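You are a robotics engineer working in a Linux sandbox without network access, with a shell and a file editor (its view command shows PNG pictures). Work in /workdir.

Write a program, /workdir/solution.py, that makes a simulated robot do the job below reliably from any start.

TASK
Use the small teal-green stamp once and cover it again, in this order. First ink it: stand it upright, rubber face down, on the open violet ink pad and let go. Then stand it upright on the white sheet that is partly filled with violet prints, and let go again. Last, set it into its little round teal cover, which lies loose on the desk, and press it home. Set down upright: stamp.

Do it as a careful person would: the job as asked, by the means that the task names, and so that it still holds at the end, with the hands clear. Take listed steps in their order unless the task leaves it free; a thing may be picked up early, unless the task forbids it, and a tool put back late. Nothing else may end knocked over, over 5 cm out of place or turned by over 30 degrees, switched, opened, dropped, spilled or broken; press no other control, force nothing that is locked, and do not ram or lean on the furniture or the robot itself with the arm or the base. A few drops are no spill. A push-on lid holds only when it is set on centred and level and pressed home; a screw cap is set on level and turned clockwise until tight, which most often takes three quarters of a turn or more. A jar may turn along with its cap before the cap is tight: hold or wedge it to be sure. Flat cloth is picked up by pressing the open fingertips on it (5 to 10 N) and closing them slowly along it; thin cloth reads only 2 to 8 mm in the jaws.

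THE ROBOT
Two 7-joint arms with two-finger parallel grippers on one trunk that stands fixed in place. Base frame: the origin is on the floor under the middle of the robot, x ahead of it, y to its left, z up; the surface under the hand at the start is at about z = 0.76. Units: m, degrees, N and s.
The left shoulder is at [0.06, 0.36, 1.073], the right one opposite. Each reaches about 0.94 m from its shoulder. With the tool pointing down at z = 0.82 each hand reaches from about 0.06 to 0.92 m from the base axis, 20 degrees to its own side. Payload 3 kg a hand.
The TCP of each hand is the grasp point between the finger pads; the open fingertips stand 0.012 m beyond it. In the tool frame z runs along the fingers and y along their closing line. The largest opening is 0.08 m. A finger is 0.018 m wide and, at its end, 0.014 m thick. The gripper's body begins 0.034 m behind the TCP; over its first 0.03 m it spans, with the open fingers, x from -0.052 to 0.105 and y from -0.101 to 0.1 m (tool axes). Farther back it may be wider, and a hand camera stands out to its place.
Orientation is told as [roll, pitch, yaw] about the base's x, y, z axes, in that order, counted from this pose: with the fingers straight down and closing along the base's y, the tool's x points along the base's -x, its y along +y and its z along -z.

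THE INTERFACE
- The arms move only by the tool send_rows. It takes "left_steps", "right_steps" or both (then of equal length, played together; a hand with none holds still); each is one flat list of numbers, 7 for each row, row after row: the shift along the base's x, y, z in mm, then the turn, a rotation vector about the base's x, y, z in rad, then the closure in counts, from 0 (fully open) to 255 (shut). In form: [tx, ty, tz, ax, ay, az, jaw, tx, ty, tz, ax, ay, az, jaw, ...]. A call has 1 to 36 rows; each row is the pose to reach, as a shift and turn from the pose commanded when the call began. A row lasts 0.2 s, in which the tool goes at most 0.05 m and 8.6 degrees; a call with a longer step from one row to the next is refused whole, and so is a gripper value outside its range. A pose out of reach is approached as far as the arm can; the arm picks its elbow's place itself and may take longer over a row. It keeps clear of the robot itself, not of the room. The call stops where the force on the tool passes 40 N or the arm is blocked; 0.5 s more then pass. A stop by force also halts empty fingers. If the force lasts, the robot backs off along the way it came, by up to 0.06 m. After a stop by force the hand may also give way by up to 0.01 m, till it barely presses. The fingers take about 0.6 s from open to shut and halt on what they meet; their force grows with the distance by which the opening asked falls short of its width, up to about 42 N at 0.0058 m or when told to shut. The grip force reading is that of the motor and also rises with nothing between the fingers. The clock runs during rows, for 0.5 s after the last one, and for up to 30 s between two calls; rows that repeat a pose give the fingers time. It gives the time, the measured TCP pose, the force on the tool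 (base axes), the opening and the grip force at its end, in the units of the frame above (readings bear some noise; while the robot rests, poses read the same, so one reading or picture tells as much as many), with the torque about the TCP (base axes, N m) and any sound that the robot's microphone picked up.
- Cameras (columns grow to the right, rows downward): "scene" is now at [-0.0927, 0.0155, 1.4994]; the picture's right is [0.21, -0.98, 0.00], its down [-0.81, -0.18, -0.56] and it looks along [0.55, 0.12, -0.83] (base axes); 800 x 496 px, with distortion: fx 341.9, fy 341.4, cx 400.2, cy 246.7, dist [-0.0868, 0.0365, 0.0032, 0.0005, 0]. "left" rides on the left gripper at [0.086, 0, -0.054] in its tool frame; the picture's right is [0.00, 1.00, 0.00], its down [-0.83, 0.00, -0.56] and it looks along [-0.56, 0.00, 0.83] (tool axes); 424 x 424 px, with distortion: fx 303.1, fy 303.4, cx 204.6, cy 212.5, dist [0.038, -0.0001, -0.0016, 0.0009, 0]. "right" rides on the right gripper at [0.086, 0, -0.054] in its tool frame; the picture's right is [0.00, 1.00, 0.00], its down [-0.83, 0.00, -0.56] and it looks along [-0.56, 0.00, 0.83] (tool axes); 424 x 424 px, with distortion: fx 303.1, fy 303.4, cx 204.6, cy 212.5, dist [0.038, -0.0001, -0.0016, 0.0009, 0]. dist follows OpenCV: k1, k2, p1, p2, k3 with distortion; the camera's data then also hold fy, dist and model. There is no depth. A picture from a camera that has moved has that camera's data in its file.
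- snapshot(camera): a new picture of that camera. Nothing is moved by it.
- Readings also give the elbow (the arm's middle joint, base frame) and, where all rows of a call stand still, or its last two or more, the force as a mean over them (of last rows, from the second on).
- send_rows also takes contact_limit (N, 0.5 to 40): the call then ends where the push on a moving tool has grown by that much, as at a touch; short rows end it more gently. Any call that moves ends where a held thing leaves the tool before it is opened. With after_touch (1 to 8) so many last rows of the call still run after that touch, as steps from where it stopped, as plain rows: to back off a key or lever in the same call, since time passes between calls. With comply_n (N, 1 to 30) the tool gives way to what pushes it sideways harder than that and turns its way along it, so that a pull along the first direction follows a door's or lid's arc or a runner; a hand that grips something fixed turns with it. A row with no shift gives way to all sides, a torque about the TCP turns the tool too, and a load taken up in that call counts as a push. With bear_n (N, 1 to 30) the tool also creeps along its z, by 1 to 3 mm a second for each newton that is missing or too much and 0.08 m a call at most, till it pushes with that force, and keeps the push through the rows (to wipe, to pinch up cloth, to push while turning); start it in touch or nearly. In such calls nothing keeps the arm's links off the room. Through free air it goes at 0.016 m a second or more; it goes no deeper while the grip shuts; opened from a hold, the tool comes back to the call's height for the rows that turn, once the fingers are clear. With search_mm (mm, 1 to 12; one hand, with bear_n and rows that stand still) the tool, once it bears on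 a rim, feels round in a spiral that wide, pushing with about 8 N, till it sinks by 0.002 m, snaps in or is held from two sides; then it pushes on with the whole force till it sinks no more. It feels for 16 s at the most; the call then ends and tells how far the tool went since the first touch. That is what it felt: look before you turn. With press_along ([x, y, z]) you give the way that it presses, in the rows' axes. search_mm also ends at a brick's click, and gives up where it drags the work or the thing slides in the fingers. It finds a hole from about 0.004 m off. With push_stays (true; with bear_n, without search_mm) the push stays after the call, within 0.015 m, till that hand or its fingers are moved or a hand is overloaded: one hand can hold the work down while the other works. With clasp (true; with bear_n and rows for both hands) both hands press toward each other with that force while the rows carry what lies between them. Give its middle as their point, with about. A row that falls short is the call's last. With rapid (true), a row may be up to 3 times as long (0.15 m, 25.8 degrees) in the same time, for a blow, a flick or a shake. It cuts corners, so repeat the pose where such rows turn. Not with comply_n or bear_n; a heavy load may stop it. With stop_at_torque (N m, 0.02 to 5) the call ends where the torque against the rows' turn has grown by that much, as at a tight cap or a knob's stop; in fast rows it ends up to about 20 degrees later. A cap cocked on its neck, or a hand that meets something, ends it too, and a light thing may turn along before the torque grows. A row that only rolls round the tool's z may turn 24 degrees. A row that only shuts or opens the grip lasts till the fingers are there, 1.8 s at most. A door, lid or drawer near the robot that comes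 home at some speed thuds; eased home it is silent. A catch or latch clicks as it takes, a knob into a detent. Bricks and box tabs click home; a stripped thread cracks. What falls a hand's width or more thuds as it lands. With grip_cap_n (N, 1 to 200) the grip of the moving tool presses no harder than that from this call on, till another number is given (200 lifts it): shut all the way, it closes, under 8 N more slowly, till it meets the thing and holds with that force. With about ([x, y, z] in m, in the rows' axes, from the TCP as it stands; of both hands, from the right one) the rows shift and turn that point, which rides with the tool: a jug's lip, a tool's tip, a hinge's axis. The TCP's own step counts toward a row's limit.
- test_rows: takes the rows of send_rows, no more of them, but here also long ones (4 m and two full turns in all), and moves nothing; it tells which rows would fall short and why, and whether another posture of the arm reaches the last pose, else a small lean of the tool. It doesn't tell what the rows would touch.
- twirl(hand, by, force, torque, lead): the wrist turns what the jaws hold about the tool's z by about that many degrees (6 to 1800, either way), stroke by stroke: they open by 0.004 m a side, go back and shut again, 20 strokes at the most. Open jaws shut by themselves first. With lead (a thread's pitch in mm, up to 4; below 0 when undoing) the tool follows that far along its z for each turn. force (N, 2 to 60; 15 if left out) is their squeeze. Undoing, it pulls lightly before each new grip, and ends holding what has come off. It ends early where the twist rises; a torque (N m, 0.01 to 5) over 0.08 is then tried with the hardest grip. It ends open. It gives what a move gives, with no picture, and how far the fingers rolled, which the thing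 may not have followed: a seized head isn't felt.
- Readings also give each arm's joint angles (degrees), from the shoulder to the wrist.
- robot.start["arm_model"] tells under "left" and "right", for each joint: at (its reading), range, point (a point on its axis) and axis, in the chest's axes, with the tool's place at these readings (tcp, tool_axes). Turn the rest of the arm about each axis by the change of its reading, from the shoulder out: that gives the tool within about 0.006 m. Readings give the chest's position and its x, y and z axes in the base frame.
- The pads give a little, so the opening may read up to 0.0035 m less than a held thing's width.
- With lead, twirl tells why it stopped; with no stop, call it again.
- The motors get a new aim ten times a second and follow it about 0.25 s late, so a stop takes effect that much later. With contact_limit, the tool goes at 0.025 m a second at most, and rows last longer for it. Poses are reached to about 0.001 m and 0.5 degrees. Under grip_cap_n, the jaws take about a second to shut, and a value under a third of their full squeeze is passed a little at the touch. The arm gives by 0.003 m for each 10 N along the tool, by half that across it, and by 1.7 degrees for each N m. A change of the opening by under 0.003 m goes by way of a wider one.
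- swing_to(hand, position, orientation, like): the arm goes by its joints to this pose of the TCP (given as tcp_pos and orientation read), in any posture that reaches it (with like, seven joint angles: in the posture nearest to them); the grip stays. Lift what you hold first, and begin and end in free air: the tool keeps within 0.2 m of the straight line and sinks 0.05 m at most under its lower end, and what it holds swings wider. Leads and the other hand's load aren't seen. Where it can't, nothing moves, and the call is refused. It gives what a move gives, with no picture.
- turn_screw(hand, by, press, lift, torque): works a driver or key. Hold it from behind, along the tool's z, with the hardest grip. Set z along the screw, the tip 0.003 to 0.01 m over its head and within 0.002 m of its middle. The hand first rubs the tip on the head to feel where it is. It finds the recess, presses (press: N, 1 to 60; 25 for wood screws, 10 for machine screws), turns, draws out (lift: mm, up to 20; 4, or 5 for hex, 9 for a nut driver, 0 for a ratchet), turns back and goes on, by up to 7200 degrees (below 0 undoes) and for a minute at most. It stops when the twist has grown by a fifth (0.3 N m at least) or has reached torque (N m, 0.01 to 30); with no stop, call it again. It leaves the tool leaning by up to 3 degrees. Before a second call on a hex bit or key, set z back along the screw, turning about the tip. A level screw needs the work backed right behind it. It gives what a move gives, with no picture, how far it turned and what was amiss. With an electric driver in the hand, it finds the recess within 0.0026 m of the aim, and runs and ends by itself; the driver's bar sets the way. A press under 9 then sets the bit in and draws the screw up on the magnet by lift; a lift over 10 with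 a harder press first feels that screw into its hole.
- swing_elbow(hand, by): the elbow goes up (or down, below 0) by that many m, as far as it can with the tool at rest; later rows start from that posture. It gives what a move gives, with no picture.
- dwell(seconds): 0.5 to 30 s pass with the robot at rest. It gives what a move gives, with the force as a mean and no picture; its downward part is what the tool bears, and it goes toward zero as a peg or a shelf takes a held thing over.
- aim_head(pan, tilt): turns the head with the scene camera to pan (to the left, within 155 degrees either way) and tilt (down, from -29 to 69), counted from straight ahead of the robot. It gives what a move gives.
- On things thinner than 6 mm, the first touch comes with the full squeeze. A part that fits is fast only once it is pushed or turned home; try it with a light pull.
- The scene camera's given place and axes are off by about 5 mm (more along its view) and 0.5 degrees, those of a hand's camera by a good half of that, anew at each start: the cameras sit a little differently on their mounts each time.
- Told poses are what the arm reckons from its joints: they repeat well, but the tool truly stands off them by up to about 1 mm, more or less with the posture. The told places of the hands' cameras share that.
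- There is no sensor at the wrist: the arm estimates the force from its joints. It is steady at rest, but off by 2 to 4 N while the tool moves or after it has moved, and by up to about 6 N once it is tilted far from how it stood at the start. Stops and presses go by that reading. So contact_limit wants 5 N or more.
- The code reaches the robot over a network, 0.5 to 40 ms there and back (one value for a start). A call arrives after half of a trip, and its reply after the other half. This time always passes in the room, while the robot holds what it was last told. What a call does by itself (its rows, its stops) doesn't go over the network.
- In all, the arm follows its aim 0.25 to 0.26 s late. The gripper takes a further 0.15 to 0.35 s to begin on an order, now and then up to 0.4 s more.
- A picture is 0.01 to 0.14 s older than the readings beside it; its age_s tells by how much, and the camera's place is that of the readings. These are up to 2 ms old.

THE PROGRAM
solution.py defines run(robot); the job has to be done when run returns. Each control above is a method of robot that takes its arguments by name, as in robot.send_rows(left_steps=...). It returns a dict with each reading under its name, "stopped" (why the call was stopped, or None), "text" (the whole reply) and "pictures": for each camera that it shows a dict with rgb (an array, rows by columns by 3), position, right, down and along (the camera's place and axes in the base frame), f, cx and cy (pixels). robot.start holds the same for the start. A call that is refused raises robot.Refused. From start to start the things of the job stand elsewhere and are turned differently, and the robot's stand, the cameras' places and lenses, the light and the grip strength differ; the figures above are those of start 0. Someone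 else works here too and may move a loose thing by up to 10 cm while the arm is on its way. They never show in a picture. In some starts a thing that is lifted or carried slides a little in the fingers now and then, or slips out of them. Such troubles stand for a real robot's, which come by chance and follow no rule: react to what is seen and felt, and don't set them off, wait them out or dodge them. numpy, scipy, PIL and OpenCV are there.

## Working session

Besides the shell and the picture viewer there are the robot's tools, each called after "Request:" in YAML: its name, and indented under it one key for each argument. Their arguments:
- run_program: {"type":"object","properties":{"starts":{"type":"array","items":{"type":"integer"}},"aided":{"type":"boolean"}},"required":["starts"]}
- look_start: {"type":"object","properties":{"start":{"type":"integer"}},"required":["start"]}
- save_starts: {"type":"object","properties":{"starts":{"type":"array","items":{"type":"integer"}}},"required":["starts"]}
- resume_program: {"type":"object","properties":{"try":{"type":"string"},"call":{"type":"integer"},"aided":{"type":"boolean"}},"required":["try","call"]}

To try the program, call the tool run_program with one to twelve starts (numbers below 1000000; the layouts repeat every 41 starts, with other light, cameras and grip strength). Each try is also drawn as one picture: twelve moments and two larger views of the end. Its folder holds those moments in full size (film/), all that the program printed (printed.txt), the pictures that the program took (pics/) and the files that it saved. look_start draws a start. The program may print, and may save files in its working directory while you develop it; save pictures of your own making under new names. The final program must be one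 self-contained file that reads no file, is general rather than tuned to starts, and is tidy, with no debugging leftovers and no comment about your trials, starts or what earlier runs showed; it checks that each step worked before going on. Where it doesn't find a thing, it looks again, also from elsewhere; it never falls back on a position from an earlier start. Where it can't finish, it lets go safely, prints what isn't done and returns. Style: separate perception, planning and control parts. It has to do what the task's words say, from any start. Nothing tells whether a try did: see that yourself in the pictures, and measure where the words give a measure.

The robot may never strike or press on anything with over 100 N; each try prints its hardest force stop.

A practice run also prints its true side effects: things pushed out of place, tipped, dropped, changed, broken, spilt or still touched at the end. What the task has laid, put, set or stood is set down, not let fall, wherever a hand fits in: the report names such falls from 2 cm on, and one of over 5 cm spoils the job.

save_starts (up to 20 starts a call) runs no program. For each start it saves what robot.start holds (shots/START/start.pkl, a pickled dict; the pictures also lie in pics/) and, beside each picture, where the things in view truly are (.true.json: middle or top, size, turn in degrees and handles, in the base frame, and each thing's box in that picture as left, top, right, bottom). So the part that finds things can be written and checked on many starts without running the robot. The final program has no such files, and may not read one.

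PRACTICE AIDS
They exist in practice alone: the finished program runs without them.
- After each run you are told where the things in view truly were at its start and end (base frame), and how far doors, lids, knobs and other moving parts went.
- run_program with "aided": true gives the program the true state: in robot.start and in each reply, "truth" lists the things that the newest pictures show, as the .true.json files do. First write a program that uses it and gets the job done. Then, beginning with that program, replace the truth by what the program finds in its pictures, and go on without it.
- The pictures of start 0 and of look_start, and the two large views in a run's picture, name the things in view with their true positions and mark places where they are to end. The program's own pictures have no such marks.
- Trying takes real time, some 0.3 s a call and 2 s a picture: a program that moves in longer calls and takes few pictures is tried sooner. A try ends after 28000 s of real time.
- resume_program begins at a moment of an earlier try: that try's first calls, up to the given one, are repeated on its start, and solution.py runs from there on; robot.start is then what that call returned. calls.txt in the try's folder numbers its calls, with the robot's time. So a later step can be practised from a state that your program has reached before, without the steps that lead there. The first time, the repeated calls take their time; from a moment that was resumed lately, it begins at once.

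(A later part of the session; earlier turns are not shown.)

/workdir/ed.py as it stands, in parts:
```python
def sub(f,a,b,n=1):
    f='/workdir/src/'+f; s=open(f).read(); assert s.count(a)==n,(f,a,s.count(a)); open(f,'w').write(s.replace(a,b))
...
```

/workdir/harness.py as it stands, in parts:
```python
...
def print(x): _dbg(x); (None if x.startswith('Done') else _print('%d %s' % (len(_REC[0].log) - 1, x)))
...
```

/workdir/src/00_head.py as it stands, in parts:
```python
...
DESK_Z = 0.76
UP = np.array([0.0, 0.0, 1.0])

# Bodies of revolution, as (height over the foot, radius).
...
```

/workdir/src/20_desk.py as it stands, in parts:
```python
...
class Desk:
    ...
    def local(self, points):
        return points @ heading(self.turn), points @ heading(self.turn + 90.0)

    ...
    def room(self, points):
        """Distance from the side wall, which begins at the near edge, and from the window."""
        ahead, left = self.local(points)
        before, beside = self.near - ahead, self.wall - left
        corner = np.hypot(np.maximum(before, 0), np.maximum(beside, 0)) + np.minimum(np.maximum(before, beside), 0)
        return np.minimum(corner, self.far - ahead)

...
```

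```bash
cd /workdir && cat src/50_arm.py src/45_things.py; cat harness.py; cat t35.py t36.py t4.py
```

```text
# ----------------------------------------------------------------------------
# Planning: the arm's kinematics and shape
# A pose is [x, y, z, yaw, pitch, roll] of the TCP. The yaw counts whole turns, and a
# positive pitch raises the camera's side of the hand.
# ----------------------------------------------------------------------------
TOOL_DOWN = np.diag([-1.0, 1.0, -1.0])
CAMERA_IN_TOOL = np.array([0.086, 0.0, -0.054])
CAMERA_LEAN = 34.0
LEAST_ELBOW_BEND = 22.0
FULL_OPENING = 0.08
GRASP_OPENING = 0.05


def tool_axes(pose):
    pose = np.asarray(pose, float)
    turn = Rotation.from_euler("ZYX", pose[..., 3:].reshape(-1, 3), degrees=True).as_matrix()
    return turn.reshape(pose.shape[:-1] + (3, 3)) @ TOOL_DOWN


def make_poses(position, yaw, pitch=0.0, roll=0.0):
    position = np.asarray(position, float)
    return np.stack(np.broadcast_arrays(*np.moveaxis(position, -1, 0), yaw, pitch, roll), -1).astype(float)


def shifted(pose, by):
    return pose + make_poses(by, 0.0)


def box_corners(xs, ys, zs):
    return np.array([(x, y, z) for x in xs for y in ys for z in zs])


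def finger_solids(opening, slack=0.0):
    """Convex pieces that enclose the fingers, in the tool frame."""
    solids = []
    for side in (-1, 1):
        inner = opening / 2 - 0.001
        tip = box_corners((-0.010, 0.010), side * (inner + np.array([0, 0.017])), (-0.009, 0.013))
        root = box_corners((-0.012, 0.012), side * (inner + np.array([0.012, 0.030])), (-0.036,))
        knee = box_corners((-0.010, 0.010), side * (inner + np.array([0.004, 0.021])), (-0.008,))
        solids += [tip, np.vstack([root, knee])]
    return [corners + slack * np.sign(corners - corners.mean(0)) for corners in solids]


def with_radius(centres, radius):
    return np.column_stack([centres, np.full(len(centres), radius)])


# Balls (x, y, z, radius) in the tool frame: palm, the box on its back, camera, flange and its plug.
HAND_BALLS = np.vstack([
    with_radius(box_corners((-0.022, 0.0, 0.022), np.linspace(-0.098, 0.098, 9), (-0.038,)), 0.004),
    with_radius(box_corners((-0.012, 0.012), (-0.085, 0.085), (-0.085,)), 0.021),
    with_radius(box_corners((-0.051,), (-0.017, 0.0, 0.017), (-0.043, -0.08)), 0.002),
    with_radius(box_corners((0.093,), (0.0,), (-0.059,)), 0.021),
    with_radius(box_corners((-0.015, 0.015), (-0.075, 0.075), (-0.12,)), 0.025),
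    with_radius(box_corners((0.0,), (0.0,), (-0.125, -0.155, -0.19, -0.22, -0.25)), 0.05)])
# Balls (back from the wrist, toward the trunk, radius) and (along the elbow's axis, radius).
FOREARM_BALLS = np.array([(0, -0.005, 0.052), (0, 0.04, 0.055), (0, 0.085, 0.05), (0.07, 0.09, 0.042),
                          (0.14, 0.06, 0.048), (0.2, 0.02, 0.06), (0.28, 0, 0.06), (0.36, 0, 0.064)])
ELBOW_BALLS = np.array([(-0.06, 0.062), (0.06, 0.062)])


def finger_balls(opening):
    return np.vstack([with_radius(box_corners((0.0,), np.array([-1, 1]) * (opening / 2 + out), (z,)), 0.011)
                      for out, z in ((0.007, 0.003), (0.018, -0.022))])


def cross_matrix(v):
    return np.cross(np.eye(3), v)


class Arm:
    """Kinematics of one arm for many postures at once (rows of joint angles in rad)."""

    def __init__(self, model, chest_position, chest_axes):
        chest = np.array(chest_axes, float).T
        self.zero = np.radians(model["at"])
        self.limits = np.radians(model["range"])
        self.limits[3, 0] = np.radians(LEAST_ELBOW_BEND)
        self.points = np.array(model["point"]) @ chest.T + chest_position
        self.axes = unit(np.array(model["axis"]) @ chest.T)
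        self.tcp = chest @ model["tcp"] + chest_position
        self.tool = Rotation.from_matrix(chest @ np.array(model["tool_axes"]).T).as_matrix()
        self.shoulder = self.points[0]
        self.side = np.sign(self.shoulder[1])
        self.forearm_sign = np.sign(self.axes[4] @ (self.points[4] - self.points[3]))
        self.flange_depth = (self.tcp - self.points[5]) @ self.tool[:, 2]
        flange = self.tcp - self.flange_depth * self.tool[:, 2]
        self.span = np.linalg.norm(np.diff([*self.points[[1, 3, 5]], flange], axis=0), axis=1).sum()
        self.crosses = [(cross_matrix(axis), cross_matrix(axis) @ cross_matrix(axis)) for axis in self.axes]

    def forward(self, q):
        """TCP, tool axes, and a point on each joint's axis with that axis."""
        turn, shift = np.tile(np.eye(3), (len(q), 1, 1)), np.zeros((len(q), 3))
        points, axes = [], []
        for point, axis, (once, twice), angle in zip(self.points, self.axes, self.crosses, (q - self.zero).T):
            points.append(turn @ point + shift)
            axes.append(turn @ axis)
            angle = angle[:, None, None]
            turn = turn @ (np.eye(3) + np.sin(angle) * once + (1 - np.cos(angle)) * twice)
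            shift = points[-1] - turn @ point
        return turn @ self.tcp + shift, turn @ self.tool, np.stack(points, 1), np.stack(axes, 1)

    def follow(self, q, poses, steps):
        """The nearest postures that give the poses, as the robot picks them, with their frames and misses."""
        wanted = tool_axes(poses)
        for step in range(steps + 1):
            frames = tcp, tool, points, axes = self.forward(q)
            twist = 0.5 * np.cross(tool, wanted, axis=1).sum(2)
            miss = np.hstack([poses[:, :3] - tcp, twist])
            if step == steps:
                return q, frames, np.linalg.norm(miss[:, :3], axis=1) + 0.1 * np.linalg.norm(twist, axis=1)
            jacobian = np.concatenate([np.cross(axes, tcp[:, None] - points), axes], 2)
            normal = jacobian.transpose(0, 2, 1) @ jacobian + 2e-5 * np.eye(6)
            change = (jacobian @ np.linalg.solve(normal, miss[..., None]))[..., 0]
            q = np.clip(q + np.clip(change, -0.4, 0.4), *self.limits.T)

    def may_reach(self, poses):
        """False for poses that are plainly too far away."""
        flange = poses[:, :3] - self.flange_depth * tool_axes(poses)[:, :, 2]
        return np.linalg.norm(flange - self.shoulder, axis=1) < self.span

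    def slack(self, q):
        """How many degrees each posture is from the nearest end of a joint's range."""
        return np.degrees(np.minimum(q - self.limits[:, 0], self.limits[:, 1] - q).min(1))

    def balls(self, frames, tip_balls):
        """Centres and radii of balls that enclose the arm; those of tip_balls come first."""
        tcp, tool, points, axes = frames
        own = np.vstack([tip_balls, HAND_BALLS])
        back, inward = -self.forearm_sign * axes[:, None, 4], -self.side * axes[:, None, 5]
        centres = [tcp[:, None] + own[:, :3] @ tool.transpose(0, 2, 1),
                   points[:, None, 4] + FOREARM_BALLS[:, :1] * back + FOREARM_BALLS[:, 1:2] * inward,
                   points[:, None, 3] + ELBOW_BALLS[:, :1] * axes[:, None, 3]]
        return np.concatenate(centres, 1), np.concatenate([own[:, -1], FOREARM_BALLS[:, -1], ELBOW_BALLS[:, -1]])


# ----------------------------------------------------------------------------
# Perception: the things of the job, as last seen
# Each has a place (None while it is lost) and finds itself anew in views.
# ----------------------------------------------------------------------------
class Thing:
    name = ""
    place = None

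    def find(self, views, desk):
        """Updates the place from some views; False if they don't show the thing."""
        raise NotImplementedError

    def bears(self, stamp):
        """Whether the stamp stands where it is meant to stand on this thing."""
        return not stamp.fallen and apart(stamp.foot, self.place) < 0.015 and abs(stamp.foot[2] - self.place[2]) < 0.004


class TealThing(Thing):
    shape = None
    piece = None

    def find(self, views, desk):
        piece = (self.piece and follow_piece(views[-1], self.piece)) or find_piece(views, desk, self.shape)
        self.piece = piece or self.piece
        return piece is not None


class Stamp(TealThing):
    name = "the teal stamp"
    shape = STAMP

    @property
    def place(self):
        return self.piece and self.piece.foot


class Cover(TealThing):
    name = "the teal cover"
    shape = COVER

    @property
    def place(self):
        return self.piece and self.piece.foot + COVER_FLOOR * UP

    def is_exposed(self, view):
        """Whether a view would show a fair part of it, if it is still in its place."""
        inside = self.piece.silhouette(view)
        return view.clear[inside].sum() > 0.3 * inside.sum()

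    def hidden_in(self, view):
        return view.without([self.piece.middle + 1.15 * (self.piece.surface - self.piece.middle)])


class LostStamp(Stamp):
    """The stamp while nothing is known of its pose. It takes two views to find it."""

    def __init__(self, cover):
        self.cover = cover

    def find(self, views, desk):
        stamp = find_fallen_stamp([self.cover.hidden_in(view) for view in views], desk)
        self.piece = stamp and settled(stamp, self.cover.piece)
        return stamp is not None


class Pad(Thing):
    name = "the violet ink pad"

    def find(self, views, desk):
        pad = find_pad(views, Patch.covering(desk.corners(SURVEY_WIDTH), 0.002))
        if pad:
            self.place = pad.centre + PAD_HEIGHT * UP
        return pad is not None


class Sheet(Thing):
    name = "the printed sheet"
    prints = None

    def find(self, views, desk):
        if self.place is not None and on_sheet(views[-1], self.place):
            return True
        found = find_sheet(views, Patch.covering(desk.corners(SURVEY_WIDTH), 0.003))
        if found:
            self.prints, self.place = found
        return found is not None




# ---- practice only ----
import pickle as _pickle, time as _time, traceback as _traceback
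np.set_printoptions(precision=1, suppress=True, linewidth=200)
_REC = [None]
_DBG = open('debug.txt', 'w'); _print = print
def _dbg(x): _print(x, file=_DBG, flush=True)
def print(x): _dbg(x); (None if x.startswith('Done') else _print('%d %s' % (len(_REC[0].log) - 1, x)))
class _Recorder:
    def __init__(s, robot):
        s._r = robot; s.start = robot.start; s.Refused = robot.Refused; s.log = [('start', {}, s._strip(robot.start))]
        s.truth = {}; s._note(robot.start)
    def _strip(s, reply):
        r = dict(reply); r['pictures'] = {c: {k: v for k, v in p.items() if k != 'rgb'} for c, p in reply.get('pictures', {}).items()}
        return r
    def _note(s, reply):
        t = reply.get('truth') or []
        for x in (t['things'] if isinstance(t, dict) else t): s.truth[x['name']] = x
    def __getattr__(s, name):
        f = getattr(s._r, name)
        def call(**k):
            r = f(**k); s.log.append((name, k, s._strip(r))); s._note(r)
            extra = [x for x in r['text'].split('\n') if x.startswith(('heard', 'stopped')) or 'reach' in x]
            if extra and name != 'swing_elbow': _dbg('   [%d %s] %s' % (len(s.log) - 1, name, ' | '.join(x[:90] for x in extra)))
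            return r
        return call
def _err(piece, name):
    t = _REC[0].truth.get(name)
    return '' if not t or piece is None else 'err %s true tilt %s' % (1000 * (piece.middle - t['centre']), t.get('tilt'))
def _wrap(cls, name, after):
    f = getattr(cls, name)
    def g(self, *a, **k):
        r = f(self, *a, **k); _dbg('  %3d %s %s' % (len(_REC[0].log) - 1, name, after(self, r, *a))); return r
    setattr(cls, name, g)
def _held(j, r):
    s = j.carried
    return 'foot %s axis %s sup %.2f open %.1f z %.1f tilt %.1f %s' % (1000 * j.held.foot, 57.3 * j.held.axis[:2], s.support, 1000 * j.hand.reading('opening'), 1000 * (s.foot[2] - DESK_Z), s.tilt, _err(s, 'teal smile stamp'))
_wrap(Job, 'look_holding', _held)
_wrap(Job, 'calibrate', lambda j, r, *a: None if j.hand.correction is None else 1000 * j.hand.correction)
_wrap(Job, 'plan_carry', lambda j, c, t: '%s pitch %d>%d yaw %d>%d z %.3f cost %d' % (j.hand.name, c.transfer[0, 4], c.transfer[-1, 4], c.transfer[0, 3], c.transfer[-1, 3], c.transfer[0, 2], c.cost))
Stamp.find = Cover.find = TealThing.find
_wrap(Stamp, 'find', lambda s, r, *a: 'stamp %s' % r + (' %s tilt %d sup %.2f %s' % (1000 * s.place, s.piece.tilt, s.piece.support, _err(s.piece, 'teal smile stamp')) if r else ''))
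_wrap(LostStamp, 'find', lambda s, r, *a: 'lost %s' % r + (' %s tilt %d level %.0f %s' % (1000 * s.place, s.piece.tilt, 1000 * (s.piece.level - DESK_Z), _err(s.piece, 'teal smile stamp')) if r else ''))
_wrap(Cover, 'find', lambda s, r, *a: 'cover %s' % r + (' %s sup %.2f %s' % (1000 * s.place, s.piece.support, _err(s.piece, 'cover of the teal stamp')) if r else ''))
_wrap(Pad, 'find', lambda s, r, *a: 'pad %s' % r + (' %s' % (1000 * s.place) if r else ''))
_wrap(Sheet, 'find', lambda s, r, *a: 'sheet %s' % r + (' %s' % (1000 * s.place) if r else ''))
_wrap(Hand, 'touch_down', lambda h, r, *a: '%s z %.1f F %s' % (r, 1000 * (h.pose[2] - DESK_Z), h.reading('ft_force')))
_wrap(Hand, 'dab', lambda h, r, *a: '%s z %.1f F %s' % (r, 1000 * (h.pose[2] - DESK_Z), _REC[0].log[-2][2].get(h.name + '_ft_force')))
_run = run
def run(robot):
    rec = _REC[0] = _Recorder(robot); t = _time.process_time()
    try: _run(rec)
    except Exception: print(_traceback.format_exc())
    finally:
        print('calls, pictures %d, cpu %.0f' % (sum(n == 'snapshot' for n, _, _ in rec.log), _time.process_time() - t))
        _pickle.dump(rec.log, open('log.pkl', 'wb'))
import glob,os
from t33 import *
for d in sorted(glob.glob('runs/0*')):
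    if not os.path.exists(d+'/log.pkl'): continue
    log=pickle.load(open(d+'/log.pkl','rb'))
    if len(log[0])<3: continue
    st=log[0][2]; T=things(st)
    for i,(n,k,r) in enumerate(log):
        T={**things(r),**T}
        if 'blocked' in (r.get('stopped') or '') and SH in T:
            h='left' if 'left_steps' in k else 'right'
            arm=Arm(st['arm_model'][h],st['chest position'],st['chest axes']); desk=Desk(*true_desk(T))
            fr=arm.forward(np.radians(r[h+'_joint angles'])[None]); c,rad=arm.balls(fr,finger_balls(0.05)); c=c[0]
            gap=desk.room(c)-rad; j=gap.argmin(); pts=fr[2][0]
            f=lambda p:np.array([desk.local(p)[0]-desk.near,desk.wall-desk.local(p)[1],p[2]])
            print(d[5:],i,r['stopped'][45:72],'gap %.0f ball %d'%(1000*gap[j],j-len(c)),f(c[j]),'elbow',f(pts[3]),'wrist',f(pts[5]),'J',np.round(r[h+'_joint angles'][:5]))
import glob,os
from t33 import *
B=[];F=[]
for d in sorted(glob.glob('runs/0[23]*')):
    if not os.path.exists(d+'/log.pkl'): continue
    log=pickle.load(open(d+'/log.pkl','rb'))
    if len(log[0])<3: continue
    st=log[0][2]; T=things(st)
    if SH not in T: continue
    arm=Arm(st['arm_model']['left'],st['chest position'],st['chest axes']); desk=Desk(*true_desk(T))
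    idx=[i for i,(n,k,r) in enumerate(log) if 'left_joint angles' in r]
    q=np.radians([log[i][2]['left_joint angles'] for i in idx]); c,rad=arm.balls(arm.forward(q),finger_balls(0.05)); c=c[:,-10:]; rad=rad[-10:]
    for i,cc in zip(idx,c):
        g=[1000*(replace(desk,near=desk.near-e).room(cc)-rad).min() for e in (0,0.04,0.05,0.06,0.07,0.09)]
        (B if 'blocked' in (log[i][2].get('stopped') or '') and 'hand on' not in log[i][2]['stopped'] else F).append((np.round(g),d[5:],i))
for b in B: print('B',*b)
seen=set()
for b in sorted(F,key=lambda b:b[0][3]):
    if b[1] not in seen and len(seen)<14: seen.add(b[1]); print('F',*b)
from dev import *
import time,sys
def setup(s,hand='left'):
    d=load(s); T=truth(s)
    t,n,f,w=true_desk(T); desk=Desk(t,n,f,w)
    ob=Obstacles(desk)
    m=np.array(T['half stamped sheet']['centre'])
    for a,l in ((0.015,0.126),(0.048,0.132)): ob=ob.changed(m+a*heading(t)+l*heading(t+90),0.016,0.045)
    arm=Arm(d['arm_model'][hand],d['chest position'],d['chest axes'])
    o=d[hand+'_orientation']
    return d,T,desk,ob,arm,np.radians(d[hand+'_joint angles']),np.array([*d[hand+'_tcp_pos'],o[2],o[1],o[0]])
def go(P,path,tips=None):
    q,least,_=P.trace(P.joints,path[None],P.fingers,P.obstacles)
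    P.joints,P.pose=q[0],path[-1]; return least[0]
np.set_printoptions(precision=3,suppress=True,linewidth=200)
if __name__=='__main__':
  for s in map(int,sys.argv[1:]):
    d,T,desk,ob,arm,q,pose=setup(s)
    foot=lambda n:np.array([*T[n]['centre'][:2],T[n].get('foot_top_z',[.76,.76])[1 if 'pad' in n else 0]])
    st=foot('teal smile stamp')
    P=Planner(arm,q,pose,0.08,ob.changed(st,0.014,0.04)); t0=time.time(); out=''
    for k in range(5):
        r=P.route_to_view(desk.place(desk.near+0.25,desk.wall-0.18-0.11*k),0.42)
        out+=' none' if r is None else ' (%d %d %d)'%(r[-1,3],r[-1,4],1000*go(P,r))
    print(s,out,'%.1fs'%(time.time()-t0),end=' ')
    for n in ('violet ink pad','half stamped sheet','cover of the teal stamp'):
        t0=time.time(); P.obstacles=ob.changed(st,0.014,st[2]-.72)
        c=P.carry(st,foot(n),ob)
        if c is None: print('| NONE',end=' '); continue
        m=go(P,c.hold.approach); P.obstacles=ob; P.fingers=finger_balls(0.02); m2=go(P,np.vstack([P.pose[None],c.transfer,shifted(c.transfer[-1],0.03*UP)[None]])); P.fingers=finger_balls(0.05)
        print('| p%d y%d>%d z%.2f m%d %d c%d %.1fs'%(c.transfer[0,4],c.transfer[0,3],c.transfer[-1,3],c.transfer[0,2],m*1000,m2*1000,c.cost,time.time()-t0),end=' ')
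        st=foot(n)
    print()
```

```bash
cd /workdir && cat build.sh ed.py dev.py && python t36.py 2>&1 | cut -c1-150 && (time python t4.py $(seq 0 20) > o1.txt & python t4.py $(seq 21 40) > o2.txt; wait) && cat o1.txt o2.txt > plan_before.txt && grep -c NONE plan_before.txt; grep -n "none\|NONE" plan_before.txt | cut -c1-220
```

```text
#!/bin/bash
cd /workdir
if [ "$1" = final ]; then cat src/*.py > solution.py
elif [ -n "$1" ]; then cat src/*.py $1 harness.py > solution.py
else cat src/*.py harness.py > solution.py; fi
python3 -m py_compile solution.py && wc -l solution.py
def sub(f,a,b,n=1):
    f='/workdir/src/'+f; s=open(f).read(); assert s.count(a)==n,(f,a,s.count(a)); open(f,'w').write(s.replace(a,b))
def between(f,a,b,new):
    f='/workdir/src/'+f; s=open(f).read(); i=s.index(a); j=s.index(b,i) if b else len(s); open(f,'w').write(s[:i]+new+s[j:])
import glob,pickle,json,numpy as np,cv2
src=''.join(open(f).read() for f in sorted(glob.glob('/workdir/src/*.py')))
exec(compile(src,'sol','exec'))
from geo import load,truth
def true_desk(T):
    c=np.array(T['half stamped sheet']['own_corners']); turn=bearing(c[3]-c[0])-7.0
    m=c.mean(0); a=m@heading(turn); l=m@heading(turn+90)
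    return turn,a-0.623+0.44,a-0.623+1.0,l+0.591
np.set_printoptions(precision=3,suppress=True,linewidth=200)
import os
def runlog(d):
    log=pickle.load(open(d+'/log.pkl','rb'))
    fs=sorted(glob.glob(d+'/pics/*.png'),key=lambda f:int(os.path.basename(f).split('_')[0]))
    rest=[f for f in fs if not os.path.basename(f).startswith('000_')]
    for c,p in log[0][2]['pictures'].items(): p['rgb']=cv2.imread(f'{d}/pics/000_{c}.png')[...,::-1].copy()
    for n,k,r in log[1:]:
        for c,p in r['pictures'].items():
            f=rest.pop(0); assert c in f,(f,c); p['rgb']=cv2.imread(f)[...,::-1].copy(); p['file']=f
    return log
class Fake:
    class Refused(Exception): pass
    def __init__(s,start): s.start=start
def things(r):
    t=r.get('truth') or []
    return {x['name']:x for x in (t['things'] if isinstance(t,dict) else t)}
def shots(d,corr=None):
    """[(camera, view, truth, readings, file)] for each snapshot."""
    log=runlog(d); body=Body(Fake(log[0][2])); H={n:Hand(body,n) for n in ('left','right')}; T=things(log[0][2]); out=[]
    for n,c in (corr or {}).items(): H[n].correction=c
    for n,k,r in log[1:]:
        T={**T,**things(r)}
        if n=='snapshot':
            c=k['camera']; v=View.of(r['pictures'][c])
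            out.append((c,H[c].dress(v) if c in H else v,T,body.readings,r['pictures'][c]['file']))
        elif 'left_tcp_pos' in r: body.readings=r
    return out
def save(name,im): cv2.imwrite('/workdir/v/'+name+'.png',np.clip(im,0,255).astype(np.uint8)[...,::-1] if im.ndim==3 else np.clip(im,0,255).astype(np.uint8))
def tile(ims,cols):
    ims=list(ims); h=max(i.shape[0] for i in ims); w=max(i.shape[1] for i in ims)
    ims=[np.pad(i,((0,h-i.shape[0]),(0,w-i.shape[1]),(0,0))) for i in ims]
    while len(ims)%cols: ims.append(np.zeros_like(ims[0]))
    return np.vstack([np.hstack(ims[i:i+cols]) for i in range(0,len(ims),cols)])
ST,CO,PA,SH='teal smile stamp','cover of the teal stamp','violet ink pad','half stamped sheet'
def calibrated(d):
    S=[s for s in shots(d) if s[0]=='left']; c=np.array(S[5][2][SH]['centre'])
    x=calibrate([s[1] for s in S[3:9]],c)
    return shots(d,{'left':x})
def draw(view,pieces,size=240,half=None):
    p=pieces[0]; c=view.project(p.middle); half=half or int(0.034*303/np.linalg.norm(p.middle-view.position)); k=size/(2*half)
    M=np.array([[-k,0,size/2+k*c[0]],[0,-k,size/2+k*c[1]]])
    im=view.rgb*1.4; im[~view.clear]*=[1,.6,.6]
    im=cv2.warpAffine(im,M,(size,size),flags=cv2.INTER_CUBIC)
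    for p,col in zip(pieces,[(255,255,0),(255,0,255),(255,255,255)]):
        pts,n=outline(view,p)
        for u in view.project(p.foot+pts@p.frame)@M[:,:2].T+M[:,2]: cv2.circle(im,(int(round(u[0])),int(round(u[1]))),0,col,-1)
    return im
def label(im,t):
    for i,l in enumerate(t.split('\n')): cv2.putText(im,l,(2,11+12*i),0,.38,(255,255,255))
    return im
B [ 15.  -1.  -1.  -3. -13. -33.] 024_start6 100
B [25.  0. -4. -6. -7. -7.] 027_start22 355
B [25.  0. -4. -6. -7. -7.] 027_start22 357
B [27. -0. -5. -8. -9. -9.] 027_start22 359
B [28.  0. -4. -7. -9. -9.] 027_start22 361
B [28.  0. -4. -8. -9. -9.] 027_start22 363
B [ 29.   0.  -4.  -8. -10. -10.] 027_start22 365
B [ 35.  16.   6.  -4. -14. -34.] 031_start41 44
B [ 35.  16.   6.  -4. -14. -34.] 031_start41 51
B [ 33.  16.   6.  -4. -14. -33.] 031_start41 58
B [ 34.   2.  -5. -10. -15. -17.] 031_start41 72
B [ 35.   2.  -5. -10. -14. -17.] 031_start41 75
B [ 39.   3.  -5. -12. -18. -25.] 031_start41 85
B [ 46.  12.   5.  -2.  -8. -15.] 031_start41 86
B [ 42.   5.  -3. -11. -18. -27.] 031_start41 95
B [ 53.  15.   6.  -2. -10. -24.] 031_start41 103
B [ 55.  17.   8.  -1.  -9. -23.] 031_start41 111
B [ 54.  17.   8.  -1.  -9. -23.] 031_start41 119
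F [ 34.   2.  -5. -11. -15. -17.] 031_start41 68
F [27. -0. -5. -8. -9. -9.] 027_start22 360
F [ 24.   8.   1.  -5. -10. -16.] 022_start9 126
F [ 40.  12.   4.  -4. -11. -21.] 031_start24 64
F [ 15.  -1.  -2.  -3. -13. -33.] 024_start6 99
F [ 43.  11.   4.  -2.  -7. -12.] 024_start12 128
F [ 24.  13.   5.  -2.  -9. -18.] 026_start34 64
F [ 44.  22.  12.   2.  -7. -26.] 031_start22 48
F [20. 10.  6.  3.  1.  0.] 025_start2 37
F [ 51.  26.  17.   8.  -2. -19.] 021_start0 4
F [ 52.  29.  20.  10.   1. -16.] 030_start41 4
F [56. 24. 17. 11.  6. -1.] 027_start31 72
F [ 55.  30.  20.  11.   2. -15.] 030_start51 4
F [56. 25. 18. 12.  8.  1.] 026_start14 68
1
27:26  (-7 24 40) (-16 12 40) (-24 12 40) (-31 12 40) (-37 0 40) 0.2s | p0 y-15>-15 z0.81 m40 40 c13 0.4s | p0 y-15>-15 z0.81 m40 40 c8 0.4s | NONE 
real	0m44.057s
user	0m43.283s
sys	0m0.087s
```

```bash
cd /workdir && ls runs/031_start41 runs/031_start41/film | head -40
```

```text
runs/031_start41:
calls.txt
debug.txt
film
film.png
log.pkl
pics
printed.txt
solution.py

runs/031_start41/film:
00_0s.png
01_18s.png
02_30s.png
03_57s.png
04_75s.png
05_90s.png
06_107s.png
07_120s.png
08_146s.png
09_172s.png
10_192s.png
11_228s.png
```

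View /workdir/start0/pics/000_scene.png

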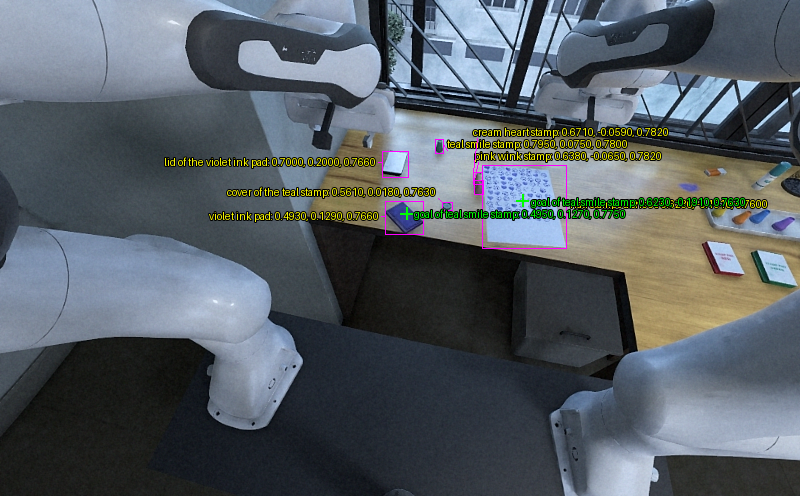

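```bash
cd /workdir && cp -r src src_bak4 && python - <<'E'
from ed import *
sub('20_desk.py','''"""Distance from the side wall, which begins at the near edge, and from the window."""
        ahead, left = self.local(points)
        before, beside = self.near - ahead, self.wall - left''','''"""Distance from the side wall and from the window."""
        ahead, left = self.local(points)
        before, beside = self.near - WALL_OVERHANG - ahead, self.wall - left''')
sub('00_head.py','''UP = np.array([0.0, 0.0, 1.0])
''','''WALL_OVERHANG = 0.06       # the side wall begins this far before the desk's near edge
UP = np.array([0.0, 0.0, 1.0])
''')
E
(python t4.py $(seq 0 20) > o1.txt & python t4.py $(seq 21 40) > o2.txt; wait) && cat o1.txt o2.txt > plan_after.txt; diff plan_before.txt plan_after.txt | sed 's/ [0-9.]*s / /g' | grep '^[<>]' | sort -k2,2n -s | python -c "
import sys
L=[l.rstrip() for l in sys.stdin]
for a,b in zip(L[::2],L[1::2]):
    if a[1:]!=b[1:]: print(a[:200]); print(b[:200])
"
```

```text
< 0  (-12 24 38) (-21 24 40) (-29 12 40) (-36 12 40) (-42 0 40) | p0 y30>30 z0.81 m40 40 c19 | p0 y30>30 z0.81 m40 40 c17 | p0 y30>30 z0.81 m40 40 c8
> 0  (-12 12 40) (-21 12 40) (-29 12 40) (-36 12 40) (-42 0 40) | p0 y75>75 z0.81 m31 32 c32 | p0 y75>60 z0.81 m40 40 c17 | p0 y60>60 z0.81 m40 40 c8
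< 1  (3 24 30) (-20 12 40) (-27 12 40) (-34 0 40) (-40 0 40) | p0 y-45>-45 z0.81 m40 40 c14 | p-18 y-45>-45 z0.81 m40 40 c27 | p-18 y-45>-45 z0.81 m40 40 c30
> 1  (-11 12 31) (-20 12 40) (-27 12 40) (-34 0 40) (-40 0 40) | p0 y-45>-45 z0.81 m40 40 c14 | p-18 y-45>-45 z0.81 m40 40 c27 | p-18 y-45>-15 z0.81 m40 40 c30
< 2  (-3 24 30) (-13 24 40) (-22 24 40) (-30 12 40) (-37 12 40) | p0 y-45>-45 z0.81 m40 40 c22 | p0 y-45>-45 z0.81 m40 40 c12 | p0 y-45>45 z0.81 m40 40 c15
> 2  (-3 24 26) (-13 24 40) (-22 24 40) (-30 12 40) (-37 12 40) | p0 y-45>-45 z0.81 m40 40 c22 | p0 y-45>-45 z0.81 m40 40 c12 | p0 y-45>105 z0.81 m40 39 c20
< 3  (52 24 29) (38 24 40) (24 24 40) (13 24 40) (4 24 40) | p0 y120>105 z0.81 m38 38 c24 | p0 y105>75 z0.81 m40 40 c8 | p0 y75>45 z0.81 m40 40 c9
> 3  (52 24 29) (38 24 40) (24 24 40) (13 24 40) (4 24 40) | p0 y120>105 z0.81 m38 38 c27 | p0 y105>75 z0.81 m40 40 c8 | p0 y75>45 z0.81 m40 40 c9
< 5  (-3 12 36) (-11 12 40) (-19 12 40) (-26 0 40) (-33 0 40) | p0 y-15>-15 z0.81 m40 40 c14 | p0 y-15>15 z0.81 m40 40 c11 | p-25 y15>30 z0.81 m40 40 c57
> 5  (-3 12 29) (-11 12 40) (-19 12 40) (-26 0 40) (-33 0 40) | p0 y-15>-15 z0.81 m40 40 c14 | p0 y-15>15 z0.81 m40 40 c11 | p-25 y15>30 z0.81 m40 40 c57
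< 6  (-8 24 40) (-17 24 40) (-26 12 40) (-33 12 40) (-40 0 40) | p0 y-45>-45 z0.81 m40 40 c11 | p0 y-45>-45 z0.81 m40 40 c8 | p0 y-45>-45 z0.81 m40 40 c14
> 6  (-8 12 40) (-17 24 39) (-26 12 40) (-33 12 40) (-40 0 40) | p0 y-60>-60 z0.81 m40 40 c11 | p0 y-60>-60 z0.81 m40 40 c8 | p0 y-60>-15 z0.81 m40 40 c14
< 7  (-8 24 40) (-17 24 40) (-26 12 40) (-33 12 40) (-40 0 40) | p0 y60>60 z0.81 m38 38 c22 | p0 y60>60 z0.81 m40 40 c20 | p0 y60>45 z0.81 m40 37 c11
> 7  (-8 12 40) (-17 24 40) (-26 12 40) (-33 12 40) (-40 0 40) | p0 y60>60 z0.81 m38 38 c22 | p0 y60>60 z0.81 m40 40 c20 | p0 y60>45 z0.81 m40 37 c11
< 8  (-8 24 31) (-17 24 40) (-26 12 40) (-33 12 40) (-40 0 40) | p0 y-45>-45 z0.81 m40 40 c19 | p0 y-45>-45 z0.81 m40 40 c9 | p0 y-45>75 z0.81 m40 40 c21
> 8  (-8 24 26) (-17 24 28) (-26 12 40) (-33 12 40) (-40 0 40) | p0 y-30>-30 z0.81 m40 40 c19 | p0 y-30>-30 z0.81 m40 40 c9 | p-18 y-15>45 z0.81 m40 36 c36
< 10  (-12 24 36) (-21 24 40) (-29 12 40) (-36 12 40) (-42 0 40) | p0 y30>30 z0.81 m38 37 c13 | p0 y30>30 z0.81 m40 40 c15 | p-18 y15>0 z0.81 m40 34 c34
> 10  (-12 12 36) (-21 12 40) (-29 12 40) (-36 12 40) (-42 0 40) | p0 y90>75 z0.81 m29 30 c29 | p0 y75>60 z0.81 m40 40 c15 | p-25 y45>15 z0.81 m40 32 c56
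< 11  (-11 12 40) (-20 12 40) (-27 12 40) (-34 0 40) (-40 0 40) | p-18 y90>45 z0.81 m15 15 c116 | p-18 y45>15 z0.81 m40 40 c27 | p-18 y15>0 z0.81 m40 40 c36
> 11  (-11 12 40) (-20 12 40) (-27 12 40) (-34 0 40) (-40 0 40) | p-18 y90>45 z0.81 m15 15 c116 | p-18 y45>15 z0.81 m40 40 c27 | p-18 y15>15 z0.81 m40 37 c37
< 12  (-8 24 30) (-17 24 40) (-26 12 40) (-33 12 40) (-40 0 40) | p0 y-45>-45 z0.81 m40 40 c15 | p0 y-45>-45 z0.81 m40 40 c14 | p0 y-45>-45 z0.81 m40 40 c12
> 12  (-8 12 30) (-17 24 34) (-26 12 40) (-33 12 40) (-40 0 40) | p0 y45>75 z0.81 m40 40 c17 | p0 y75>60 z0.81 m40 40 c14 | p0 y60>60 z0.81 m40 40 c12
< 13  (-8 24 40) (-17 24 40) (-26 12 40) (-33 12 40) (-40 0 40) | p0 y-45>-45 z0.81 m40 40 c19 | p0 y-45>-45 z0.81 m40 40 c7 | p-18 y-45>-15 z0.81 m40 35 c32
> 13  (-8 24 28) (-17 24 30) (-26 12 40) (-33 12 40) (-40 0 40) | p0 y-45>-45 z0.81 m40 40 c19 | p0 y-45>-45 z0.81 m40 40 c7 | p-18 y-45>0 z0.81 m40 35 c32
< 14  (-7 24 40) (-16 12 40) (-24 12 40) (-31 12 40) (-37 0 40) | p0 y-45>-45 z0.81 m40 40 c18 | p0 y-45>-45 z0.81 m40 40 c15 | p-18 y-45>-30 z0.81 m40 36 c35
> 14  (-7 12 40) (-16 12 40) (-24 12 40) (-31 12 40) (-37 0 40) | p0 y-15>-15 z0.81 m40 40 c18 | p0 y-15>-15 z0.81 m40 40 c15 | p-18 y-15>30 z0.81 m40 35 c35
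< 16  (-8 24 30) (-17 24 40) (-26 12 40) (-33 12 40) (-40 0 40) | p0 y0>0 z0.81 m40 40 c17 | p0 y0>0 z0.81 m40 40 c14 | p-25 y-15>-30 z0.81 m40 33 c51
> 16  (-8 24 25) (-17 24 35) (-26 12 40) (-33 12 40) (-40 0 40) | p0 y30>45 z0.81 m39 40 c18 | p0 y45>45 z0.81 m40 40 c14 | p-25 y15>-30 z0.81 m40 36 c54
< 17  (-8 0 40) (-17 24 40) (-26 12 40) (-33 12 40) (-40 0 40) | p0 y75>75 z0.81 m40 40 c22 | p0 y75>75 z0.81 m40 40 c19 | p0 y75>75 z0.81 m40 40 c12
> 17  none none none none none | NONE | NONE | NONE
< 18  (-8 24 29) (-17 24 40) (-26 12 40) (-33 12 40) (-40 0 40) | p0 y75>75 z0.81 m40 37 c23 | p0 y75>60 z0.81 m40 40 c11 | p-18 y45>15 z0.81 m40 40 c31
> 18  (-8 12 29) (-17 24 33) (-26 12 40) (-33 12 40) (-40 0 40) | p-25 y60>0 z0.81 m36 34 c51 | p0 y15>15 z0.81 m40 40 c15 | p-18 y15>15 z0.81 m40 40 c30
< 20  (-8 24 40) (-17 24 40) (-26 12 40) (-33 12 40) (-40 0 40) | p0 y-60>-60 z0.81 m40 40 c14 | p0 y-60>-60 z0.81 m40 40 c11 | p0 y-60>-60 z0.81 m40 40 c12
> 20  (-8 12 40) (-17 24 40) (-26 12 40) (-33 12 40) (-40 0 40) | p0 y0>0 z0.81 m40 40 c14 | p0 y0>0 z0.81 m40 40 c11 | p0 y0>0 z0.81 m40 40 c12
< 21  (-7 24 38) (-16 12 40) (-24 12 40) (-31 12 40) (-37 0 40) | p0 y75>75 z0.81 m40 40 c17 | p0 y75>60 z0.81 m40 40 c13 | p0 y60>60 z0.81 m40 40 c17
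> 21  (-7 24 24) (-16 12 40) (-24 12 40) (-31 12 40) (-37 0 40) | p0 y75>75 z0.81 m40 40 c17 | p0 y75>60 z0.81 m40 40 c13 | p0 y60>60 z0.81 m40 40 c17
< 22  (-8 24 40) (-17 24 40) (-26 12 40) (-33 12 40) (-40 0 40) | p0 y-45>-45 z0.81 m40 40 c15 | p0 y-45>-30 z0.81 m40 40 c22 | p0 y-30>15 z0.81 m40 40 c16
> 22  (-8 12 40) (-17 24 40) (-26 12 40) (-33 12 40) (-40 0 40) | p0 y-75>-75 z0.81 m40 40 c15 | p0 y-75>-90 z0.81 m40 40 c22 | p0 y-90>-90 z0.81 m40 40 c18
< 24  (-11 12 32) (-20 12 40) (-27 12 40) (-34 0 40) (-40 0 40) | p0 y-75>-75 z0.81 m40 40 c14 | p-18 y-75>-60 z0.81 m40 40 c33 | p-18 y-60>-60 z0.81 m40 40 c35
> 24  (-11 12 32) (-20 12 40) (-27 12 40) (-34 0 40) (-40 0 40) | p0 y75>75 z0.81 m40 40 c20 | p18 y75>75 z0.81 m40 39 c34 | p18 y75>105 z0.81 m38 34 c39
< 25  (-8 24 32) (-17 24 40) (-26 12 40) (-33 12 40) (-40 0 40) | p0 y90>75 z0.81 m38 35 c25 | p0 y75>60 z0.81 m40 40 c12 | p0 y60>60 z0.81 m40 40 c13
> 25  (-8 12 32) (-17 24 35) (-26 12 40) (-33 12 40) (-40 0 40) | p-18 y60>45 z0.81 m38 38 c37 | p0 y45>45 z0.81 m40 40 c15 | p0 y45>45 z0.81 m40 40 c13
< 26  (-7 24 40) (-16 12 40) (-24 12 40) (-31 12 40) (-37 0 40) | p0 y-15>-15 z0.81 m40 40 c13 | p0 y-15>-15 z0.81 m40 40 c8 | NONE
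> 26  (-7 12 40) (-16 12 40) (-24 12 40) (-31 12 40) (-37 0 40) | p0 y-75>-75 z0.81 m40 40 c13 | p0 y-75>-75 z0.81 m40 40 c8 | NONE
< 27  (-3 24 30) (-12 12 40) (-20 12 40) (-28 12 40) (-35 0 40) | p-18 y75>30 z0.81 m35 35 c47 | p0 y30>30 z0.81 m40 40 c17 | p0 y30>30 z0.81 m40 40 c12
> 27  (-3 24 40) (-12 12 40) (-20 12 40) (-28 12 40) (-35 0 40) | p-18 y75>30 z0.81 m35 35 c47 | p0 y30>30 z0.81 m40 40 c17 | p0 y30>30 z0.81 m40 40 c12
< 28  (-7 12 40) (-15 12 40) (-23 12 40) (-29 0 40) (-35 0 40) | p0 y-45>-45 z0.81 m40 40 c14 | p-18 y-45>-45 z0.81 m40 40 c29 | p44 y-150>-165 z0.81 m40 40 c93
> 28  (-7 12 40) (-15 12 40) (-23 12 40) (-29 0 40) (-35 0 40) | p0 y-45>-45 z0.81 m40 40 c14 | p-18 y-45>-45 z0.81 m40 40 c29 | p44 y-150>-165 z0.81 m40 34 c93
< 29  (-7 24 33) (-16 12 40) (-24 12 40) (-31 12 40) (-37 0 40) | p0 y-15>-15 z0.81 m40 40 c12 | p0 y-15>-15 z0.81 m40 40 c10 | p0 y-15>-15 z0.81 m40 40 c11
> 29  (-22 24 31) (-16 12 40) (-24 12 40) (-31 12 40) (-37 0 40) | p0 y-60>-60 z0.81 m40 40 c12 | p0 y-60>-60 z0.81 m40 40 c10 | p0 y-60>-60 z0.81 m40 40 c11
< 30  (-7 24 40) (-16 12 40) (-24 12 40) (-31 12 40) (-37 0 40) | p0 y-45>-45 z0.81 m40 40 c16 | p0 y-45>-45 z0.81 m40 40 c16 | p0 y-45>-45 z0.81 m40 40 c12
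> 30  (-22 24 34) (-16 12 40) (-24 12 40) (-31 12 40) (-37 0 40) | p0 y30>30 z0.81 m40 40 c16 | p0 y30>30 z0.81 m40 40 c16 | p0 y30>30 z0.81 m40 40 c12
< 31  (-11 12 40) (-20 12 40) (-27 12 40) (-34 0 40) (-40 0 40) | p0 y-30>-30 z0.81 m40 40 c14 | p-18 y-30>-45 z0.81 m40 40 c32 | p-18 y-45>-30 z0.81 m40 40 c34
> 31  (-11 12 40) (-20 12 40) (-27 12 40) (-34 0 40) (-40 0 40) | p0 y0>0 z0.81 m40 40 c14 | p-18 y0>0 z0.81 m40 40 c32 | p-18 y0>15 z0.81 m40 32 c40
< 33  (-11 12 40) (-20 12 40) (-27 12 40) (-34 0 40) (-40 0 40) | p-18 y15>15 z0.81 m40 40 c32 | p-18 y15>15 z0.81 m40 40 c31 | p-18 y15>-30 z0.81 m40 40 c32
> 33  (-11 12 40) (-20 12 40) (-27 12 40) (-34 0 40) (-40 0 40) | p-18 y15>15 z0.81 m32 31 c40 | p-18 y15>15 z0.81 m40 40 c31 | p-18 y15>-30 z0.81 m40 40 c32
< 34  (-7 24 35) (-16 12 40) (-24 12 40) (-31 12 40) (-37 0 40) | p0 y-45>-45 z0.81 m40 40 c13 | p0 y-45>-30 z0.81 m40 40 c19 | p32 y-150>-180 z0.81 m40 40 c65
> 34  (-7 12 34) (-16 12 40) (-24 12 40) (-31 12 40) (-37 0 40) | p0 y-60>-60 z0.81 m40 40 c13 | p0 y-60>-60 z0.81 m40 40 c19 | p44 y-150>-165 z0.81 m40 30 c82
< 35  (-7 12 34) (-15 12 40) (-23 12 40) (-29 0 40) (-35 0 40) | p0 y90>75 z0.81 m35 35 c26 | p-18 y60>15 z0.81 m40 40 c32 | p-18 y15>15 z0.81 m40 40 c33
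> 35  (-7 12 28) (-15 12 40) (-23 12 40) (-29 0 40) (-35 0 40) | p0 y90>75 z0.81 m35 35 c26 | p-18 y60>15 z0.81 m40 40 c32 | p-18 y15>15 z0.81 m40 40 c33
< 37  (-7 24 36) (-16 12 40) (-24 12 40) (-31 12 40) (-37 0 40) | p0 y-45>-45 z0.81 m40 40 c22 | p0 y-45>-45 z0.81 m40 40 c19 | p0 y-45>-45 z0.81 m40 40 c11
> 37  (-7 12 37) (-16 12 40) (-24 12 40) (-31 12 40) (-37 0 40) | p0 y-60>-60 z0.81 m40 40 c22 | p0 y-60>-60 z0.81 m40 40 c19 | p0 y-60>-60 z0.81 m40 40 c11
< 39  (-7 24 40) (-16 12 40) (-24 12 40) (-31 12 40) (-37 0 40) | p0 y-60>-60 z0.81 m40 40 c13 | p0 y-60>-60 z0.81 m40 40 c10 | p0 y-60>-60 z0.81 m40 40 c14
> 39  (-7 12 40) (-16 12 40) (-24 12 40) (-31 12 40) (-37 0 40) | p0 y-45>-45 z0.81 m40 40 c13 | p0 y-45>-45 z0.81 m40 40 c10 | p0 y-45>-30 z0.81 m40 40 c14
< 40  (-8 24 38) (-17 24 40) (-26 12 40) (-33 12 40) (-40 0 40) | p0 y-60>-60 z0.81 m40 40 c13 | p0 y-60>-60 z0.81 m40 40 c7 | p0 y-60>-60 z0.81 m40 40 c12
> 40  (-8 24 23) (-17 24 27) (-26 12 40) (-33 12 40) (-40 0 40) | p0 y-45>-45 z0.81 m40 40 c13 | p0 y-45>-45 z0.81 m40 40 c7 | p0 y-45>-15 z0.81 m40 40 c12
```

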